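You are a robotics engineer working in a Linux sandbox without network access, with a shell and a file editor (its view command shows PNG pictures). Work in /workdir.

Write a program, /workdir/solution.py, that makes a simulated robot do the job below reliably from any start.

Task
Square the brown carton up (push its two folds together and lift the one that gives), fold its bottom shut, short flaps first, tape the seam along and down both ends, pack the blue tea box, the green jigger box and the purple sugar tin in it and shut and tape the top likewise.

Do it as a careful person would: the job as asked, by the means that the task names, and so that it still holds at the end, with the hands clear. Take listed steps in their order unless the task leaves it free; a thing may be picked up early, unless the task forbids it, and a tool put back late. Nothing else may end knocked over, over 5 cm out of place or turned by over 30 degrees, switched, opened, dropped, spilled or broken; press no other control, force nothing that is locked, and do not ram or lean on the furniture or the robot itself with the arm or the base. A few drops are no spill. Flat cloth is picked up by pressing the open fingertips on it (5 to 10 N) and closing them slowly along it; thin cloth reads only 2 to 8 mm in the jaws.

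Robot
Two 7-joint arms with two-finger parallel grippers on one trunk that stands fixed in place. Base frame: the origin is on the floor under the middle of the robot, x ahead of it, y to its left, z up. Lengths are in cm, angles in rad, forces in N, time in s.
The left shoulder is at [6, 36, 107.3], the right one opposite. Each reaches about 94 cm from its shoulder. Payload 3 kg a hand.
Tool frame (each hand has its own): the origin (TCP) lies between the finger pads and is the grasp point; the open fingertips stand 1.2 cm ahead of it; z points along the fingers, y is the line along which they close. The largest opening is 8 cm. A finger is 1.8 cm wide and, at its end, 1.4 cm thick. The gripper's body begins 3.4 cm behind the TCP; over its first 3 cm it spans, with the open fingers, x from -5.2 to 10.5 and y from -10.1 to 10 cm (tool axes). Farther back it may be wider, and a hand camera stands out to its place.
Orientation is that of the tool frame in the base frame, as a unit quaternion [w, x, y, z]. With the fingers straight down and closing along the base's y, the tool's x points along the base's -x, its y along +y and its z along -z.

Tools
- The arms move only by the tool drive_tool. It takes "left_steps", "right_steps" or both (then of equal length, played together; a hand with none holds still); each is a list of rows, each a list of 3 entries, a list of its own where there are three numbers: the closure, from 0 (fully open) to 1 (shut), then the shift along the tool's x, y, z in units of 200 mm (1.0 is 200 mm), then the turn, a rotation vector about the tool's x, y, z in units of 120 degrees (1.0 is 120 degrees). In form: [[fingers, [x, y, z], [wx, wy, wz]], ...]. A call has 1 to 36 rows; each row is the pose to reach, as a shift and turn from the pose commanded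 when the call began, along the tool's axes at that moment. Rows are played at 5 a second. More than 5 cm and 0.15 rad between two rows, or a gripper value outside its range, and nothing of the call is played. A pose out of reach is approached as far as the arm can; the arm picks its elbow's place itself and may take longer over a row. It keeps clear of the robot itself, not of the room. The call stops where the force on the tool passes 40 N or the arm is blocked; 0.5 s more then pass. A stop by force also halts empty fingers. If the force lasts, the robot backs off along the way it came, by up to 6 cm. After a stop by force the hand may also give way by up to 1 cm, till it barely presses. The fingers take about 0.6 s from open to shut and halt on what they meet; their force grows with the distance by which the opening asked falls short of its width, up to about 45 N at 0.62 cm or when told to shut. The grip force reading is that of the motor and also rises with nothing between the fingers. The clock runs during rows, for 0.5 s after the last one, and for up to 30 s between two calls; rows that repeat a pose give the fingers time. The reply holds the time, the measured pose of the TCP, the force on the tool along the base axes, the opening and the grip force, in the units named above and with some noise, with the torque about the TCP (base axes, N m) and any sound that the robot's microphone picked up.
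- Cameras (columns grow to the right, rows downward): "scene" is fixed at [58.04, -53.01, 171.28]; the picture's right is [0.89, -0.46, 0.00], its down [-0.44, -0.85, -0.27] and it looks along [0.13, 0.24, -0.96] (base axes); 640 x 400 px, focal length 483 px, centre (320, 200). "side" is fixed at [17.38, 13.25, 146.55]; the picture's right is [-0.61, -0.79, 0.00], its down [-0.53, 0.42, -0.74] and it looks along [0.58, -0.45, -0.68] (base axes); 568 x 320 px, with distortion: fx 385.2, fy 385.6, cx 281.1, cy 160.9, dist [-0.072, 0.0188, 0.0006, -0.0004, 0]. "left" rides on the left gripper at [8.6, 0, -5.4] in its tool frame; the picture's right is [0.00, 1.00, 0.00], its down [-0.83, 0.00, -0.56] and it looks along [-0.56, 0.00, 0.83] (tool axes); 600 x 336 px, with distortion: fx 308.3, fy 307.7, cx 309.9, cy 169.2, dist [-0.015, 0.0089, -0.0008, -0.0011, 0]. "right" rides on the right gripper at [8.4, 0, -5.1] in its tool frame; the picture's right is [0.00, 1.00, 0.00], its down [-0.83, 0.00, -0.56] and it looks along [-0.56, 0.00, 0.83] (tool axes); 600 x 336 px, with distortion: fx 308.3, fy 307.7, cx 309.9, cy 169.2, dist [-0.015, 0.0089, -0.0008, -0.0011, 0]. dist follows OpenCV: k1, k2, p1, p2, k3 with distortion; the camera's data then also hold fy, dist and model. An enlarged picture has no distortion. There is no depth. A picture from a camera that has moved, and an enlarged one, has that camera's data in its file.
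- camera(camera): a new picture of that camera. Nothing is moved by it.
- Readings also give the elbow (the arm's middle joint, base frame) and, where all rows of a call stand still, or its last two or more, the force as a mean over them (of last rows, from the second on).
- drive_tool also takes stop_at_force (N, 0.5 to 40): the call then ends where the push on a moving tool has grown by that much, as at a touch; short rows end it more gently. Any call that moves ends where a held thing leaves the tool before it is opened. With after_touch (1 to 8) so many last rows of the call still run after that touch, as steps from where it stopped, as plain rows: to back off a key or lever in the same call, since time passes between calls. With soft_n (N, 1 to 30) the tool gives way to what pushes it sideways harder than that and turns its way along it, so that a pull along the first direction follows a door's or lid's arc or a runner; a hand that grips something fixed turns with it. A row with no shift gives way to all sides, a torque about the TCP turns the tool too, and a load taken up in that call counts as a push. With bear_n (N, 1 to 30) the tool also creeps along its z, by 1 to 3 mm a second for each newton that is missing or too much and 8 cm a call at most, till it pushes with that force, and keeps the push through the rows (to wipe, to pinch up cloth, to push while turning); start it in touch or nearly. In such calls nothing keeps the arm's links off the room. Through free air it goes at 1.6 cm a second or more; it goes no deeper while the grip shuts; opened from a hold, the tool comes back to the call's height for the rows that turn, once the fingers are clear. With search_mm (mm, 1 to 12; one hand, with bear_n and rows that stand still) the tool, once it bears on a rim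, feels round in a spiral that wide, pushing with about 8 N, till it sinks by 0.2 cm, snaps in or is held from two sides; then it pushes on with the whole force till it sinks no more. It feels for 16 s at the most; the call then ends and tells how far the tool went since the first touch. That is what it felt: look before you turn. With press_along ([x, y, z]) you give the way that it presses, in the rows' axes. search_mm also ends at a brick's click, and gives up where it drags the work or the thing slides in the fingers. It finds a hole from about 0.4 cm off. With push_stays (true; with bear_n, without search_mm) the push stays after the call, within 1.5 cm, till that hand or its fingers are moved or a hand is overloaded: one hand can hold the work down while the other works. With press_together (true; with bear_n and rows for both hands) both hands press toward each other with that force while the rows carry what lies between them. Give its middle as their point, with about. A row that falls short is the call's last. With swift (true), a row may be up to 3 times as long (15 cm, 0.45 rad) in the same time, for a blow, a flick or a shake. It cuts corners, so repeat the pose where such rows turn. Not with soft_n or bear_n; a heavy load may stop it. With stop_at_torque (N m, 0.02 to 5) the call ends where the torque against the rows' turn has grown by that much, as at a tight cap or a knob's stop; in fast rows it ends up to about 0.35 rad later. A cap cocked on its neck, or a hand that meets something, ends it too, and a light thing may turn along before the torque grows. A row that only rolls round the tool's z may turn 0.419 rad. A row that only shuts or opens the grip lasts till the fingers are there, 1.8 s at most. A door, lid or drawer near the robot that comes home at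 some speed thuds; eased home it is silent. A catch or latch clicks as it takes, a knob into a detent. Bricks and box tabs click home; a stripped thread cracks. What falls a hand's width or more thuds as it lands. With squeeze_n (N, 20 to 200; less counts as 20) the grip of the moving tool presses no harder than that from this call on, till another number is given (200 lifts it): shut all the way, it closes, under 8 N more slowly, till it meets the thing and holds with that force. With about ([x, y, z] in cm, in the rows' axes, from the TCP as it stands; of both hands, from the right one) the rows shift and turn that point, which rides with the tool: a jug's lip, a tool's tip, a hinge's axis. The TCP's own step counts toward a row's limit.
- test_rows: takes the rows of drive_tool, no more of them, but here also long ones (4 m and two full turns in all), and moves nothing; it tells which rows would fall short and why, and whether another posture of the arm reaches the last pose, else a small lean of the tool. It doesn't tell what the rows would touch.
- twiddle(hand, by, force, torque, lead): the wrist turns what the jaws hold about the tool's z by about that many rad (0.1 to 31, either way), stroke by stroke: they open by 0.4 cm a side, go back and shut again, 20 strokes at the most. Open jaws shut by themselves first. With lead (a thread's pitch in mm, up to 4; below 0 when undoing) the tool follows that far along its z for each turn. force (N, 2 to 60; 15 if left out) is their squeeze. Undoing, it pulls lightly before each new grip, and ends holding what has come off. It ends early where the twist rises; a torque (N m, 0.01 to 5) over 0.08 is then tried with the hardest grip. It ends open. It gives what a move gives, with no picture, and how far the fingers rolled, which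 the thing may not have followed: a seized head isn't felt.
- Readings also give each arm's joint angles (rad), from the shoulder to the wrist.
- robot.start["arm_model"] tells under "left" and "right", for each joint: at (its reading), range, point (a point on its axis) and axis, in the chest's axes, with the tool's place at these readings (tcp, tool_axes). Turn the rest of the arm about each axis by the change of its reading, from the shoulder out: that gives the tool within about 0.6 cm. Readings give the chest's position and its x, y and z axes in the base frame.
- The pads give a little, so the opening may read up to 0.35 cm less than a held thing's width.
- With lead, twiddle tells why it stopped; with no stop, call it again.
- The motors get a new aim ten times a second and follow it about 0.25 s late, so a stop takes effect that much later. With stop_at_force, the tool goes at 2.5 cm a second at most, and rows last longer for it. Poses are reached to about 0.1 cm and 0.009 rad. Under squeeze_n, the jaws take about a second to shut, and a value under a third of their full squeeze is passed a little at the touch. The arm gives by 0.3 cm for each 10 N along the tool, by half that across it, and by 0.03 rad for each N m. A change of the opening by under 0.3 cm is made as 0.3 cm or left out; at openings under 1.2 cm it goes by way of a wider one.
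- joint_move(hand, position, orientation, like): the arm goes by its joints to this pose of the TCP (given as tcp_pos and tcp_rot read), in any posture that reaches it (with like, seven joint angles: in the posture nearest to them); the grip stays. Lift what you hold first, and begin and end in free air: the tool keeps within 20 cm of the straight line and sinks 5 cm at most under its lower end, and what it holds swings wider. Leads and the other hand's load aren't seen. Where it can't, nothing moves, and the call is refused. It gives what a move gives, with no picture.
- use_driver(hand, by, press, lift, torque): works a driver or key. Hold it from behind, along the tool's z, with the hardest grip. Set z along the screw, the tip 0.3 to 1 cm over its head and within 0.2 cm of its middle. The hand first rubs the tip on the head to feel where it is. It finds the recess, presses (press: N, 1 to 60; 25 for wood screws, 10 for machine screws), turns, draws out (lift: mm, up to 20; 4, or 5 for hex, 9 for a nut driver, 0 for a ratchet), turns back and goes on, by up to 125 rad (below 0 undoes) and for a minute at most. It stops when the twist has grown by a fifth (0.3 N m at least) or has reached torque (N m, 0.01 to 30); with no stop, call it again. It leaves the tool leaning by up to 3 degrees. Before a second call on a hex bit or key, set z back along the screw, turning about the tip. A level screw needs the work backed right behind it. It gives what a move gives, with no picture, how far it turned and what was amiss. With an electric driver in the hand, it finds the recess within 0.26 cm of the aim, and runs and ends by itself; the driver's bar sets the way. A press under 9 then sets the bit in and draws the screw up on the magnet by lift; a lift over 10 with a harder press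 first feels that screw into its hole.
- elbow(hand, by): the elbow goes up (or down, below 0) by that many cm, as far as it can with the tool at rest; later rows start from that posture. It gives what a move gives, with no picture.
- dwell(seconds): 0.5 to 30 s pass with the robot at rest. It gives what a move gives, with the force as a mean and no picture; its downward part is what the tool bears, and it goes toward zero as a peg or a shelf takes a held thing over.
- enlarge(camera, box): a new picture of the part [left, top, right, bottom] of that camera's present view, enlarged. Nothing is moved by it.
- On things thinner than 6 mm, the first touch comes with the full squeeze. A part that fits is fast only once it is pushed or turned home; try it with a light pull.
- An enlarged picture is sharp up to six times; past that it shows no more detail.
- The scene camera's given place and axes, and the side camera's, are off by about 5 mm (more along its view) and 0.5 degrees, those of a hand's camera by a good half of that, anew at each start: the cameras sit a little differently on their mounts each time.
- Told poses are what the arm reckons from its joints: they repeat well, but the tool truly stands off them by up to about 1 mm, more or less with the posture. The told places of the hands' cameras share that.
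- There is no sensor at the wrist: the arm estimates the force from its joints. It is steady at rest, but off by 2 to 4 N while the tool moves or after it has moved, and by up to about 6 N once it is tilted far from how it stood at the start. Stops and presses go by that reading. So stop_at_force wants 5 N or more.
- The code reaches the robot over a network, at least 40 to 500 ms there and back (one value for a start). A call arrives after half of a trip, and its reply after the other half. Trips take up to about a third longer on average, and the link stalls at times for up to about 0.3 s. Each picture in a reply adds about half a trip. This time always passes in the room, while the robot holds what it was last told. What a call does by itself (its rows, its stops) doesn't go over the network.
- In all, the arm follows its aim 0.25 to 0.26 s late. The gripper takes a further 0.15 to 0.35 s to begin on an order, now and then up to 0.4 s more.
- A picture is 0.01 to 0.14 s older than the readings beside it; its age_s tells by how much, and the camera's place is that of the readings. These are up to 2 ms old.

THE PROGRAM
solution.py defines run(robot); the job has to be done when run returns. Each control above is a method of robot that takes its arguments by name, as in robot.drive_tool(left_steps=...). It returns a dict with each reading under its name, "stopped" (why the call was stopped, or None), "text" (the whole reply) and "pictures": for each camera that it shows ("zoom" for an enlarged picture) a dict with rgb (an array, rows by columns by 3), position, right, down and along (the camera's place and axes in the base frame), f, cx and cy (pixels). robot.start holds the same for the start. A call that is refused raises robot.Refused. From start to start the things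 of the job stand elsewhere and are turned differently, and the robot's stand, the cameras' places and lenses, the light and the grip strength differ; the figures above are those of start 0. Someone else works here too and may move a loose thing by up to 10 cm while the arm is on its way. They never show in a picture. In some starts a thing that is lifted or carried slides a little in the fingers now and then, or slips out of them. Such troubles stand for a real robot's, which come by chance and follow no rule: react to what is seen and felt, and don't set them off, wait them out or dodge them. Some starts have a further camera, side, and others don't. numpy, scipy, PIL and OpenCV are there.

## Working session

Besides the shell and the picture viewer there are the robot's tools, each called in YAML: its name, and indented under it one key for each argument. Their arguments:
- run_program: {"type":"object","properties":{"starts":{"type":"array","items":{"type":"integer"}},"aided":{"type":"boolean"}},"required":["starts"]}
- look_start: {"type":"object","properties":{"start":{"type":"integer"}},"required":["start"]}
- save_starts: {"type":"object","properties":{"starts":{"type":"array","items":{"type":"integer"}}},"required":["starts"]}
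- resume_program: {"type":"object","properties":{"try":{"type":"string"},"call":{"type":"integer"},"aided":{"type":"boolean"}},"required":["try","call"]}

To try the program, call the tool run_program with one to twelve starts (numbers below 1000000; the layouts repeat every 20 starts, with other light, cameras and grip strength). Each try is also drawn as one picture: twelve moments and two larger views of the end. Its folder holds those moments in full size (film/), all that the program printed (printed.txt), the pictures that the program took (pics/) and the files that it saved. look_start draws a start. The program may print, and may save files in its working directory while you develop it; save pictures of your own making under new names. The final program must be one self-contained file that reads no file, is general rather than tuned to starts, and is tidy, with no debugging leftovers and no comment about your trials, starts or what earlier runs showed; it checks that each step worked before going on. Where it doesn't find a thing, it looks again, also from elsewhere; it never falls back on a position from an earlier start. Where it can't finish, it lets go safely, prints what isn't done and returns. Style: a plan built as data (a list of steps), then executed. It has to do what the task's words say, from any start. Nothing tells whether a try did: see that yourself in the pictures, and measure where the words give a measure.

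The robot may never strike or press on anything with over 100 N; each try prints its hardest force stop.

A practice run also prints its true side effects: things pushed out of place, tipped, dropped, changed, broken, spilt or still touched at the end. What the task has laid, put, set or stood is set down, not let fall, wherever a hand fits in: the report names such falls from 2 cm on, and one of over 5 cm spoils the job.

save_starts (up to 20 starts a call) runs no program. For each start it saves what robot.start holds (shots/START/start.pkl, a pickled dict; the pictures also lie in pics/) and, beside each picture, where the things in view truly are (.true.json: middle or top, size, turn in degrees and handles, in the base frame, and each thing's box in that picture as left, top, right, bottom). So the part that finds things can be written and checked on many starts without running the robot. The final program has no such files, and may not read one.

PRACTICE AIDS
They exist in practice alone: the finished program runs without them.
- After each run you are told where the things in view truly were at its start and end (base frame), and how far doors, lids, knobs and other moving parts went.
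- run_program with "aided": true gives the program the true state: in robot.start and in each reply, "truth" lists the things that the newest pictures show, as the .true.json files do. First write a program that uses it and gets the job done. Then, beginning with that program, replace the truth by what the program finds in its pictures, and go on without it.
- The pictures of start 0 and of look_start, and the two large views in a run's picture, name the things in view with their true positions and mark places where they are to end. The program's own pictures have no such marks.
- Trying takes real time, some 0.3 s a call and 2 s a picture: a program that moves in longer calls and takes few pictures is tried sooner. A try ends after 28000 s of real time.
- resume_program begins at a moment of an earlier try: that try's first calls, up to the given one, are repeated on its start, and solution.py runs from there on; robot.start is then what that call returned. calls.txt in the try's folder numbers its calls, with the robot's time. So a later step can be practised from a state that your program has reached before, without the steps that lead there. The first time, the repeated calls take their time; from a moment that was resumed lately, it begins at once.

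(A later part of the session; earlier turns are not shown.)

```bash
cd /workdir && ls && wc -l prog/*.py && cat build
```

```text
build
dry.py
ds.pkl
ds.py
dt.py
ends.py
gam.py
lay.py
log.py
mk
mont.py
pic.py
pics
prog
prog_ctx5
rp.py
runs
shots
solution.py
src
st.py
st1.py
start0
sub.py
t1.py
t2.py
tools.py
v
  131 prog/a_geom.py
  234 prog/b_rig.py
   37 prog/c_aided.py
  343 prog/c_sight.py
  777 prog/d_job.py
   24 prog/e_run.py
  101 prog/z_dev.py
 1647 total
#!/usr/bin/env python3
"""build [final] [last=N] [from=RUN:STEP] [inspect] [noretry]"""
import sys, json, glob, re
a = sys.argv[1:]; opt = dict(x.split('=') for x in a if '=' in x)
R = lambda n: open('/workdir/prog/%s.py' % n).read()
s = R('a_geom') + R('b_rig') + R('c_sight') + R('d_job') + R('e_run')
if 'final' in a:
    s = re.sub(r'\n *DEBUG\.append.*', '', s).replace('\n\nDEBUG = []\n', '')
else:
    state, first = None, 0
    if 'from' in opt:
        run, first = opt['from'].split(':'); first = int(first)
        d = glob.glob('/workdir/runs/%s*' % run)[0]
        state = [j for j in map(json.loads, open(d + '/states.txt')) if j['step'] == first][0]
        print('resume', d, 'call', state['call'])
    s += '\nINSPECT, RETRY = %r, %r' % ('inspect' in a, 'noretry' not in a)
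    s += '\nSTATE = %r\nFIRST, LAST = %d, %d\n' % (state, first, int(opt.get('last', 99))) + R('z_dev')
open('/workdir/solution.py', 'w').write(s)
```

```bash
cd /workdir && cat prog/d_job.py
```

```text
# ---------------------------------------------------------------- poses of the hands

def clasp(side, middle, across, half, gap, roll):
    """One of two hands whose fingertips press opposite walls, rolled about the line between them."""
    slope = 13 * cosd(roll)
    out = half + gap + TIP * cosd(slope) + TIP_HALF * abs(sind(slope))
    return (middle + side * across * out + rot(across, -roll) @ Z * TIP * sind(slope),
            facing(side, across, slope, 1, roll))


class Flaps:
    """A pair of opposite flaps, one for each hand. Their angle is 0 when upright and 90 when shut."""

    def __init__(self, carton, top, pair):
        self.span, depth = FLAPS[pair]
        self.middle = carton.at(z=top - depth)
        self.across = carton.ex if pair == 'short' else -carton.ey

    def axes(self, side, angle):
        """The hinge, the way along the flap and the normal of its outer face."""
        out = side * self.across
        return self.middle + out * self.span, Z * cosd(angle) - out * sind(angle), Z * sind(angle) + out * cosd(angle)

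    def on_face(self, side, angle, radius, slope, gap=0.0, camera=-1, face=1):
        """Fingertips on the outer face (or the inner one, -1), this far from the hinge."""
        hinge, along, normal = self.axes(side, angle)
        R = facing(side, self.across, slope, camera)
        corner = vec(TIP_HALF * np.clip(-6 * face * (R[:, 0] @ normal), -1, 1), 0, TIP)
        return hinge + along * radius + face * normal * (BOARD / 2 + gap) - R @ corner, R

    def under_finger(self, side, angle, radius, gap=0.0):
        """One fingertip of an open hand on the outer face. The hand is in line with the seam and leans outward,
        so that it fits between the other two flaps."""
        hinge, along, normal = self.axes(side, angle)
        aside = np.cross(Z, self.across)
        lean = rot(aside, side * 20)
        corner = -side * self.across * (4 + TIP_THICK * np.interp(angle, (60, 80), (1, 0))) - Z * TIP
        return hinge + along * radius + normal * (BOARD / 2 + gap) - lean @ corner, lean @ frame(-Z, -aside)

    def on_edge(self, side, angle, slope, gap=0.0):
        """The sides of the fingers against the flap's end."""
        hinge, along, normal = self.axes(side, angle)
        R = facing(side, self.across, slope, -1)
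        return hinge + along * FLAP_LENGTH + normal * BOARD / 2 + R[:, 0] * (TIP_HALF + gap), R


def clearance(points, blocks):
    """How far the points keep from things (place, size) that stand on the table."""
    gaps = [np.inf]
    for place, size in blocks:
        d = points - place.at(z=size[2] / 2)
        beyond = np.abs(np.column_stack([d @ place.ex, d @ place.ey, d[:, 2]])) - np.array(size) / 2
        gaps.append((np.linalg.norm(np.maximum(beyond, 0), axis=1) + np.minimum(beyond.max(axis=1), 0)).min())
    return min(gaps)


class Grasp:
    """A way of holding one of the things. Turn is the hand's yaw against the thing's, back its offset from the middle."""

    BODY = np.array([(x, y, -3.4) for x in (-3.2, 0, 3.2) for y in np.linspace(-10, 10, 11)]
                    + [(x, y, -3.4) for x in (-5.2, 6.7, 10.5) for y in (-2.1, 0, 2.1)])

    def __init__(self, name, hand, turn, pitch=0, roll=0, back=0.0, depth=2.2, skew=0):
        self.name, self.hand, self.turn, self.skew = name, hand, turn, skew
        self.pitch, self.roll, self.back, self.depth = pitch, roll, back, depth
        self.width = SIZES[name][1]
        self.opening = 8.0 if skew or roll else min(8.0, self.width + 2.4)
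        self.closure = 1 - self.opening / 8

    def pose(self, place, held=False):
        """The hand's pose; once held, the thing has lined up with the pads."""
        yaw = place.yaw + self.turn
        p = place.at(z=SIZES[self.name][2] - self.depth + TIP * cosd(self.pitch) + 0.02 * abs(self.roll)) - heading(yaw) * self.back
        if held:
            return p, upright(yaw, self.pitch)
        return p - heading(yaw + 90) * 0.047 * self.roll, upright(yaw + self.skew, self.pitch, self.roll)

    def clear(self, place, blocks, held=False):
        """Whether the open hand keeps off the table and the other things."""
        p, R = self.pose(place, held)
        fingers = np.array([(x, side * (self.opening / 2 + out), z) for x in (-TIP_HALF, TIP_HALF) for side in (-1, 1)
                            for out, z in ((0, TIP), (TIP_THICK, TIP), (2.0, -1.0), (2.6, -3.4))])
        body = p + self.BODY @ R.T
        points = np.vstack([body, p + fingers @ R.T])
        return (points[:, 2].min() > TABLE + 0.3 and clearance(points, blocks) > 0.4
                and clearance(body, [(place, SIZES[self.name])]) > 0.3)


def moving_grasps(name):
    """Ways to take a thing wherever it stands, the plainest first."""
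    round_thing = name == TIN
    ways = itertools.product(HANDS, range(0, 360, 20 if round_thing else 180), (0,) if round_thing else (0, -11, 11, -22, 22),
                             (0, -10, 10, -20, 20, -30, 30, 40, 48), (0, -9, 9, -17, 17), (0, 1) if round_thing else (0, -2, 2, 3))
    ways = [way for way in ways if not (round_thing and way[5] and way[3] < 30)]

    def awkwardness(way):
        hand, _, skew, pitch, roll, back = way
        return 45 * (hand == 'right') + 2 * abs(skew) + abs(pitch) + 2.5 * abs(roll) + 8 * abs(back)
    return (Grasp(name, hand, turn, pitch, roll, back, skew=skew)
            for hand, turn, skew, pitch, roll, back in sorted(ways, key=awkwardness))


def packing_grasps(name):
    """The hand stops at the rim. What goes to the carton's floor is held by its top, and with one end low."""
    if name == TIN:
        return (Grasp(name, 'left', turn, pitch, depth=1.0) for pitch in (15, 8, 0) for turn in range(180, 540, 20))
    if name == BLUE:
        return (Grasp(name, 'left', turn, 24, back=2.7, depth=1.4) for turn in (0, 180))
    return (Grasp(name, 'left', turn, pitch) for pitch in (0, 8, -8, 15, -15) for turn in (0, 180))


# ---------------------------------------------------------------- the job

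class Bench:
    """Where the work is done: as near to the robot as the table's edge allows."""

    def __init__(self, edge):
        self.edge, x = edge, max(66.5, edge + 9)
        y = np.interp(x, (66.5, 72), (-9, -2))
        self.flat = Place(x, y - 4, -85)          # the flat carton's lower long wall, ex toward the fold that gives
        self.taping = Place(x, min(y, -6), -20)   # the standing carton, ex along its seam
        self.packing = Place(max(66.5, edge + 5), -9, -20)
        first = max(60, edge + 3.5)
        self.shelf = [Place(x, y, yaw) for y in (25, 22)
                      for xs in (np.linspace(first, min(first + 20, 84.5), 3), np.arange(first, 86, 1.5))
                      for yaw in (90, 270) for x in xs]
        self.relay = [Place(x + dx, y, yaw) for y in (0, 4, -4, 8, -8, 12) for dx in (0, -3, 3, 6) for yaw in range(0, 360, 45)]


UPRIGHT, SPLAYED, SQUARE, SHUT = (0, 0), (-82, -82), (88, 88), (90, 90)


class Job:
    """The steps of the job. Each begins and ends with the hands off the work, and raises Trouble if it fails."""

    def __init__(self, robot):
        self.rig = Rig(robot)
        self.sight = Sight(self.rig)
        self.failures = (Trouble, robot.Refused)
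        self.bench = self.carton = self.gun = self.gun_home = self.held = None
        self.form, self.items, self.gun_tilt = FLAT, {}, 0

    @property
    def top(self):
        return self.form.top

    # ---- looking

    def survey(self):
        sight = self.sight
        self.rig.rest()
        sight.edge = sight.search('table\'s edge', sight.table_edge)
        self.bench = Bench(sight.edge)
        self.items = {name: sight.item(sight.pictures, name) or sight.search(name, sight.item, name) for name in SIZES}
        self.carton = sight.flat(sight.pictures) or sight.search('flat carton', sight.flat)

    def close_in(self, approach, place, cm, degrees, what, finder, *arguments):
        """Brings the hands up to a thing and looks again from there, since it may have been moved meanwhile."""
        for _ in range(6):
            approach(place)
            seen = finder(self.sight.look(), *arguments, place)
            if seen and seen.near(place, cm, degrees):
                return seen
            place = seen or self.sight.search(what, finder, *arguments, place)
        raise Trouble('the %s does not stay where it is seen' % what)

    def close_in_on_carton(self, approach, cm=1.2, degrees=5):
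        def to(place):
            self.carton = place
            approach()
        self.carton = self.close_in(to, self.carton, cm, degrees, 'carton', self.sight.carton, self.form)

    def confirm(self, complaint, form, place=None):
        """Checks that the carton has come to this form and place."""
        sight, place = self.sight, place or self.carton
        seen = sight.carton(sight.look(), form, place)
        if type(form) is not type(self.form) or isinstance(form, Lying) or form.top != self.top:
            others = [self.form.shape(sight.carton(sight.pictures, self.form, self.carton) or self.carton)]
        else:
            old = self.form
            others = [form._replace(**{pair: angles}).shape(seen or place) for pair in FLAPS
                      for angles in zip(*[(getattr(form, pair)[0], getattr(old, pair)[0]), (getattr(old, pair)[1], getattr(form, pair)[1])])
                      if angles != getattr(form, pair)]
        need(all(sight.prefers(sight.pictures, form.shape(seen or place), other) > -0.5 for other in others), complaint)
        self.form, self.carton = form, seen or place
        self.carton = seen or sight.search('carton', sight.carton, form, place)

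    # ---- the three things

    def blocks(self, but):
        """All that stands on the table, but one thing."""
        if self.form == FLAT:
            carton = [(self.carton.shifted(SHORT_PANEL / 2), (32, 23.4, 1.2))]
        else:
            carton = [(self.carton, (31.5, 13, 11.5)), (self.carton, (19, 27, 11.5))]
        return carton + [(place, SIZES[name]) for name, place in self.items.items() if name != but]

    def choose(self, grasps, place, held=False):
        for grasp in grasps:
            arm, (p, R) = self.rig.arm[grasp.hand], grasp.pose(place, held)
            if (arm.spare(p, R) > 0.5 and grasp.clear(place, self.blocks(grasp.name), held)
                    and arm.posture(p, R) is not None):
                return grasp
        return None

    def hover(self, hand, p, R, closure, height, over):
        """Brings a hand above a pose, by a way that clears whatever is lower than `over`."""
        rig = self.rig
        now, turned = rig.aim[hand]
        if np.linalg.norm((p - now)[:2]) > 3 or np.linalg.norm(rotvec_of(turned.T @ R)) > 0.3:
            rig.rise([hand], over)
            rig.travel({hand: rig.above(hand, p, R, over)}, closure)
        rig.go(hand, p + Z * height, R, closure)

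    def take(self, name, grasps, over=16):
        rig, chosen = self.rig, []

        def approach(place):
            self.items[name] = place
            grasp = self.choose(itertools.chain(chosen, grasps(name)), place)
            need(grasp, 'no hand can get at the %s' % name)
            chosen[:] = [grasp]
            rig.rest([h for h in HANDS if h != grasp.hand])
            self.hover(grasp.hand, *grasp.pose(place), grasp.closure, 5.5, over)
        self.items[name] = self.close_in(approach, self.items[name], 1.0, 8, name, self.sight.item, name)
        grasp = chosen[0]
        p, R = grasp.pose(self.items[name])
        with rig.retracing():
            rig.go(grasp.hand, p + Z * 4, R)
            need(rig.go(grasp.hand, p, step=1.0, stop_at_force=9), 'the fingers met something on the way down')
        rig.jaws(grasp.hand, 1, squeeze_n=20)
        self.held = grasp
        self.check_hold()
        rig.shift(grasp.hand, Z * 3)
        self.check_hold()
        return grasp

    def check_hold(self):
        grasp = self.held
        if not 3.3 < self.rig.width(grasp.hand) < 6.8:
            self.held = None
            self.rig.jaws(grasp.hand, 0)
            raise Trouble('the %s is not in the fingers' % grasp.name)

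    def set_down(self, place):
        rig, grasp = self.rig, self.held
        p, R = grasp.pose(place, held=True)
        self.hover(grasp.hand, p, R, None, 2.2, 10)
        self.check_hold()
        rig.go(grasp.hand, p - Z * 0.5, step=0.25, stop_at_force=7)
        rig.jaws(grasp.hand, grasp.closure)
        self.held, self.items[grasp.name] = None, place
        rig.rise([grasp.hand], 12)

    def free_spot(self, grasp):
        """Where the held thing can be set down: on the left for good, or by the right hand for the left one."""
        name = grasp.name
        length, width, _ = SIZES[name]
        for spot in (self.bench.shelf if grasp.hand == 'left' else []) + self.bench.relay:
            spot = spot.shifted(turn=-grasp.turn)
            outline = np.array([spot.at(x * length, y * width, 1) for x in np.linspace(-0.5, 0.5, 5) for y in (-0.5, 0, 0.5)])
            if (clearance(outline, self.blocks(name)) > 3.5 and self.choose([grasp], spot, held=True)
                    and self.choose(packing_grasps(name), spot)):
                return spot
        return self.items[name]

    def aside(self, name):
        place = self.items[name]
        return place.c[1] > 20 and self.choose(packing_grasps(name), place) is not None

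    def see_items(self):
        sight = self.sight
        self.rig.rest()
        sight.look()
        self.items = {name: sight.item(sight.pictures, name, place) or sight.search(name, sight.item, name, place)
                      for name, place in self.items.items()}

    def make_room(self):
        """Sets the three things aside, in a row on the left; what only the right hand reaches is handed on."""
        for _ in range(10):
            if all(map(self.aside, self.items)):
                self.see_items()
            waiting = [name for name in self.items if not self.aside(name)]
            if not waiting:
                return
            ways = [self.choose(moving_grasps(name), self.items[name]) for name in waiting]
            ways = sorted(filter(None, ways), key=lambda g: (g.hand, -self.items[g.name].c[1]))
            need(ways, 'no hand can get at the %s' % waiting[0])
            self.set_down(self.free_spot(self.take(ways[0].name, moving_grasps)))
        raise Trouble('the things are still in the way')

    # ---- the flat carton

    def drag(self):
        """Slides the flat carton toward its place under the fingertips: one hand fetches it, two turn it."""
        rig, goal = self.rig, self.bench.flat.shifted(SHORT_PANEL / 2)
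        far = self.carton.shifted(SHORT_PANEL / 2).distance(goal) > 4
        hands, spread = (('right',), 0) if far else (HANDS, 9)
        turn = 0 if far else np.clip(wrap(goal.yaw - self.carton.yaw), -50, 50)

        def pose(hand, share, height):
            out = SIDE[hand] * heading(-90 + turn * (share - 0.5))
< truncated lines 305-464 >
...g.jaws('right', 0.5, 4)
        rig.go('right', *pose(1, 8))
        self.carton = self.sight.search('carton', self.sight.carton, self.form, goal)
        need(self.carton.near(goal, 2.5, 7), 'the carton has not turned along')

    def come_down(self, pose, station, closure):
        """Brings both hands over the carton's flaps and then down to their first poses."""
        rig = self.rig

        def approach():
            rig.rise(HANDS, self.top + 11)
            rig.travel({h: rig.above(h, *pose(SIDE[h], *station), self.top + 11) for h in HANDS}, closure)
        self.close_in_on_carton(approach)
        rig.play({h: [rig.above(h, *pose(SIDE[h], *station), self.top + 9.5), pose(SIDE[h], *station)] for h in HANDS}, step=2.5)

    def draw_back(self):
        """Takes both hands up over the flaps and apart."""
        rig = self.rig
        rig.rise(HANDS, self.top + 11)
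        rig.play({h: [(rig.aim[h][0] - SIDE[h] * 9 * Y,)] for h in HANDS})

    def raise_flaps(self, pair, closure):
        """Pushes splayed flaps up by their ends; a push from below would lift the whole carton."""
        def pose(*station):
            return self.flaps(pair).on_edge(*station)
        self.come_down(pose, (-80, 90, 1.5), closure)
        self.rig.both(pose, [(a, np.interp(a, (-50, -10), (90, 75))) for a in range(-80, -9, 5)])

    def fold_top_short_flaps(self):
        def pose(side, angle):
            return self.flaps('short').on_face(side, angle, np.interp(angle, (0, 45, 90, 130, 159), (4.6, 4, 3, 2.8, 3.2)), 72)
        self.raise_flaps('short', 0.7)
        self.fold_short_flaps(pose, 140)

    def fold_long_flaps(self):
        rig = self.rig

        def pose(side, angle, gap=0):
            return self.flaps('long').on_face(side, angle, np.interp(angle, (0, 45, 90), (5.3, 4.5, 3.1)),
                                              np.interp(angle, (0, 60), (72, 50)), gap)
        if self.top == TOP_UP:
            self.raise_flaps('long', 0.1)
        else:
            self.come_down(pose, (0, 2), 0.1)
        free = rig.forces()
        with rig.retracing():
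            for first in (0, 35, 70):
                rig.both(pose, range(first, min(first + 31, 96), 5))
                need(all(np.linalg.norm(rig.force(h) - free[h]) < 25 for h in HANDS), 'the long flaps are jammed')
        rig.wait(10)
        rig.both(pose, range(90, 20, -10))
        self.draw_back()
        self.confirm('a long flap has not stayed folded', self.form._replace(long=(35, 35) if self.top == TOP_UP else (53, 53)))

    def carry(self, goal, form, roll, along=0.0):
        """Lifts the carton between the fingertips, rolls it by this angle on the way, and sets it down."""
        rig = self.rig
        first, last = (5.85 if top == TOP_UP else 11.0 for top in (self.top, form.top))

        def pose(side, gap, share=0, height=first, rolled=None):
            place = self.carton.toward(goal, share)
            return clasp(side, place.at(along, 0, height), -place.ey, HALF_WIDTH, gap, roll * (share - 1) if rolled is None else rolled)

        def over(place, hand, height, slope):
            return place.at(along, -SIDE[hand] * 16, height), facing(SIDE[hand], -place.ey, slope, 1)

        def approach():
            rig.rise(HANDS, self.top + 13)
            rig.travel({h: over(self.carton, h, self.top + 13, 60) for h in HANDS}, 0.35)
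            rig.both(pose, [(8, 0, self.top + 7 - a / 45, -a) for a in range(0, roll + 1, 30)] + [4])
        self.close_in_on_carton(approach)
        with rig.retracing():
            rig.both(pose, [1.2], step=1.0)
            self.grip_walls(pose, -self.carton.ey)
            rig.both(pose, [(-0.45, k, 15.5 if roll else last + 0.4) for k in np.linspace(0, 1, 25)] + [(-0.45, 1, last + 0.65)], step=2)
        rig.both(pose, [(-0.45, 1, last), (1, 1, last)], step=0.25)
        rig.both(pose, [(5, 1, last + 2.2)])
        rig.play({h: [over(goal, h, form.top + 13, 50)] for h in HANDS})
        self.confirm('the carton does not stand as it should', form, goal)

    def turn_over(self):
        self.carry(self.bench.packing, Standing(TOP_UP, UPRIGHT, UPRIGHT), 180)

    def move_carton(self, purpose):
        goal = getattr(self.bench, purpose)
        if not self.carton.near(goal, 2.5, 6):
            self.carry(goal, self.form, 0, -4)

    def splay_flaps(self, pair):
        """Bends two top flaps outward till they stay level, so that a hand can come down to the rim."""
        rig = self.rig

        def pose(side, angle, gap=0):
            slope = np.interp(angle, (0, 90), (84, 88) if pair == 'short' and side > 0 else (72, 85))
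            radius = np.interp(angle, (0, 60, 90, 140), (5, 4.4, 3.5, 3))
            return self.flaps(pair).on_face(side, -angle, radius, slope, gap, face=-1)
        self.come_down(pose, (0, 0.8), 0.7 if pair == 'short' else 0.5)
        with rig.retracing():
            rig.both(pose, range(0, 146, 5))
        rig.wait(10)
        rig.both(pose, range(135, 45, -10))
        self.draw_back()
        self.confirm('a %s flap has not stayed out' % pair, self.form._replace(**{pair: SPLAYED}))

    def packed(self, name):
        return self.sight.inside(self.sight.look(), name, self.carton) > 7

    def pack(self, name, along):
        """Sets a thing into the carton, this far along the seam from its middle."""
        rig = self.rig
        rig.rest(['right'])
        if not self.packed(name):
            self.items[name] = self.sight.search(name, self.sight.item, name, self.items[name])
            if not self.choose(packing_grasps(name), self.items[name]):
                self.set_down(self.free_spot(self.take(name, moving_grasps, self.top + 9)))
            self.lower_in(self.take(name, packing_grasps, self.top + 9), along)
            need(self.packed(name), 'the %s is not in the carton' % name)
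        del self.items[name]

    def lower_in(self, grasp, along):
        rig = self.rig

        def pose(height):
            yaw = self.carton.yaw + (180 if grasp.name == TIN else 90)
            x = along * np.interp(height, (-2.5, 3), (1, 0.85))
            return self.carton.at(x, 0, self.top + height) - heading(yaw) * 0.6 * grasp.back, upright(yaw)

        def approach():
            rig.rise(['left'], self.top + 7)
            rig.travel({'left': pose(7)})
            self.check_hold()
        self.close_in_on_carton(approach)
        with rig.retracing():
            rig.play({'left': [pose(3), pose(-2.5), pose(-3.3)]}, step=0.5, stop_at_force=7)
            need(rig.pose('left')[0][2] < TABLE + self.top - 1, 'the %s does not go into the carton' % grasp.name)
        width = rig.width('left')
        rig.jaws('left', 1 - (width + 0.15) / 8, 5)
        rig.jaws('left', 1 - (width + 0.9) / 8)
        self.held = None
        rig.rise(['left'], self.top + 9)

    # ---- the tape

    def gun_pose(self, point, where, axes):
        """The right hand's pose that brings a point of the gun to this place, with the gun's axes so."""
        return where + axes @ (GUN_GRASP - point), axes * (-1, 1, -1) @ rot(Y, self.gun_tilt)

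    def gun_grasp(self, place):
        """From above, leaning a little where the reach demands it."""
        for self.gun_tilt in (0, -4, -8, -12):
            p, R = self.gun_pose(np.zeros(3), place.c, rot(Z, place.yaw))
            if self.rig.arm['right'].spare(p, R) > 1:
                break
        return p, R

    def roller(self, x, z, lean):
        """The right hand's pose with the roller at x along the seam and z over the shut flaps, the handle leaning ahead."""
        carton = self.carton
        axes = rot(carton.ey, -lean) @ np.column_stack([-Z, carton.ex, -carton.ey])
        return self.gun_pose(GUN_ROLLER, carton.at(x, 0, self.top + z), axes)

    def gun_way(self, place):
        """The way of the held gun from the table to upright. Its nose stays down till the handle is steep:
        lifted level, it would twist in the fingers."""
        start, end = place.shifted(*GUN_NOSE[:2]), Place(max(66, self.bench.edge + 4), -54, -75)
        stations = [(start.toward(end, k), 68 * max(0, k - 0.25) / 0.75, 0.15) for k in np.linspace(0, 1, 21)]
        stations += [(end.shifted(turn=-10), 80, 5), (Place(end.c[0], -42, -110), 90, 21)]
        return [self.gun_pose(GUN_NOSE, nose.at(z=height), rot(Z, nose.yaw) @ rot(Y, pitch)) for nose, pitch, height in stations]

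    def holds_gun(self):
        return self.held is None and self.rig.closure['right'] == 1 and self.rig.width('right') > 1.5

    def check_gun(self):
        need(self.holds_gun(), 'the tape gun is not in the fingers')

    def take_gun(self):
        if self.holds_gun():
            return
        rig, sight = self.rig, self.sight
        rig.rise(['right'], 30)
        rig.travel({'right': (sight.GUN_LOOKOUT, upright(180))}, 0.2)
        self.gun = self.close_in(lambda place: self.hover('right', *self.gun_grasp(place), 0.3, 6, 20),
                                 sight.search('tape gun', sight.gun, self.gun), 1.2, 7, 'tape gun', sight.gun)
        self.gun_home = self.gun_home or self.gun
        p, R = self.gun_grasp(self.gun)
        with rig.retracing():
            rig.go('right', p + Z * 4.5, R)
            need(rig.go('right', p, step=1.0, stop_at_force=9), 'the fingers met the tape gun on the way down')
            rig.jaws('right', 1, 6, squeeze_n=200)
            need(abs(rig.width('right') - HANDLE_WIDTH) < 0.5, 'the handle is not between the fingers')
        rig.play({'right': self.gun_way(self.gun)}, step=2.5)
        self.check_gun()

    def lay_gun_down(self):
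        rig, way = self.rig, self.gun_way(self.gun_home)[::-1]
        rig.play({'right': way[:2]}, step=2.5)
        rig.play({'right': way[2:4]}, step=0.7)
        rig.play({'right': way[4:]}, step=2.0)
        rig.jaws('right', 0.3)
        rig.rest()

    def put_gun_back(self):
        """Sees that the gun lies in its place, and puts it there if it does not."""
        for _ in range(3):
            self.gun = self.sight.search('tape gun', self.sight.gun, self.gun_home)
            if self.gun.near(self.gun_home, 3.5, 20):
                return
            self.take_gun()
            self.lay_gun_down()
        raise Trouble('the tape gun is not in its place')

    def hold_down(self, x, y, R):
        """Presses the long flaps shut with the left hand, which also keeps the carton from sliding."""
        rig = self.rig
        rig.rise(['left'], self.top + 10)
        rig.travel({'left': (self.carton.at(x, y, self.top + 10), R)}, 0.2)
        rig.go('left', self.carton.at(x, y, self.top + 8))
        free = rig.forces()
        rig.play({'left': [(self.carton.at(x, y, self.top + 4),), (self.carton.at(x, y, self.top + 1.7), R, 0.5)]}, step=0.7)
        rig.go('left', self.carton.at(x, y, self.top + 0.7), step=0.2)
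        rig.bear(['left'], -Z, free, 16)

    def roll(self, stations, step=0.5):
        self.rig.play({'right': [self.roller(*station) for station in stations]}, step=step)
        self.check_gun()

    def lay_tape(self):
        """Runs the tape up the far end, along the seam and down the near end, and cuts it.
        The arm gives, so the roller is aimed a little into the walls."""
        rig = self.rig

        def near_end():
            return rot(self.carton.ey, -12) @ upright(self.carton.yaw + 180)

        def approach():
            rig.rise(['left'], self.top + 10)
            rig.travel({'left': (self.carton.at(-7, 0, self.top + 10), near_end())}, 0.2)
        self.close_in_on_carton(approach)
        carton = self.carton
        self.hold_down(-7, 0, near_end())
        self.roll([(16, 1, 5), (13.5, -4.3, 5)], 3)
        rig.sounds.clear()
        self.roll([(9.8, -4.3, 5), (9.8, -4.3, 5), (9.9, -0.6, 5), (10.8, 0.5, 5), (10.5, 1.6, 5), (9.7, 2.6, 5), (8.3, 2.6, 5)])
        free = rig.forces()
        self.roll([(8.3, 1.3, 5)], 0.25)
        z = 1.3 - rig.bear(['right'], -Z, free, 9, give=0.045, limit=1.5)['right']
        self.roll([(6, z, 5)])
        need(rig.heard('rip'), 'the tape did not take on the carton')
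        rig.shift('left', Z * 5)
        rig.shift('left', Z * 3 + carton.ey * 20)
        self.roll([(0, z - 0.1, 25), (-8, z - 0.3, 45)], 0.6)
        self.hold_down(-1.5, 5, rot(carton.ex, -25) @ upright(carton.yaw - 90))
        self.roll([(-10, z, 50), (-12.2, z, 55), (-12.2, z - 2, 55), (-9.4, z - 2.4, 55), (-9.4, z - 6.2, 55)], 0.4)
        self.roll([(-13, z - 6.2, 55), (-21, z - 6.2, 35)], 0.6)
        need(rig.heard('snap'), 'the tape is not cut')
        self.form = self.form._replace(long=SHUT)
        rig.shift('left', Z * 6)
        rig.shift('left', Z * 5 + carton.ey * 20)
        self.roll([(-18, 0, 20), (-14, 6, 5)], 4)

    def taped(self):
        return self.sight.search('seam', self.sight.taped, self.carton, self.top) > 0.85

    def tape_seam(self):
        if self.form.long == SHUT and self.taped():
            return
        self.take_gun()
        self.lay_tape()
        self.lay_gun_down()
        self.carton = self.sight.search('carton', self.sight.carton, self.form, self.carton)
        need(self.taped(), 'the seam is not all under tape')

    def clear_hands(self):
        self.rig.rest()

    def let_go(self):
        """Puts down what is held and takes the hands away."""
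        rig = self.rig
        if self.held:
            rig.rise([self.held.hand], 10 if self.form == FLAT else self.top + 9)
            self.set_down(self.free_spot(self.held))
        if self.holds_gun():
            rig.rise(['left'], self.top + 10)
            rig.rest(['left'])
            rig.shift('right', Z * 2 + unit((rig.aim['right'][0] - self.carton.c) * (1, 1, 0)) * 2)
            rig.rise(['right'], self.top + 26)
            self.lay_gun_down()
        rig.rest()


PLAN = [
    ('find the carton and the things', Job.survey),
    ('set the things aside', Job.make_room),
    ('square the carton up', Job.square_up),
    ('stand the carton bottom up', Job.stand_up),
    ('fold the bottom\'s short flaps', Job.fold_bottom_short_flaps),
    ('turn the bottom\'s seam ahead', Job.turn_carton),
    ('fold the bottom\'s long flaps', Job.fold_long_flaps),
    ('tape the bottom', Job.tape_seam),
    ('put the tape gun back', Job.put_gun_back),
    ('bring the carton within easy reach', Job.move_carton, 'packing'),
    ('turn the carton over', Job.turn_over),
    ('bend the top\'s long flaps out', Job.splay_flaps, 'long'),
    ('bend the top\'s short flaps out', Job.splay_flaps, 'short'),
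    ('pack the blue tea box', Job.pack, BLUE, 0),
    ('pack the green jigger box', Job.pack, GREEN, 0),
    ('pack the purple sugar tin', Job.pack, TIN, -6.1),
    ('fold the top\'s short flaps', Job.fold_top_short_flaps),
    ('fold the top\'s long flaps', Job.fold_long_flaps),
    ('move the carton well onto the table', Job.move_carton, 'taping'),
    ('tape the top', Job.tape_seam),
    ('put the tape gun back again', Job.put_gun_back),
    ('clear the hands', Job.clear_hands),
]
```

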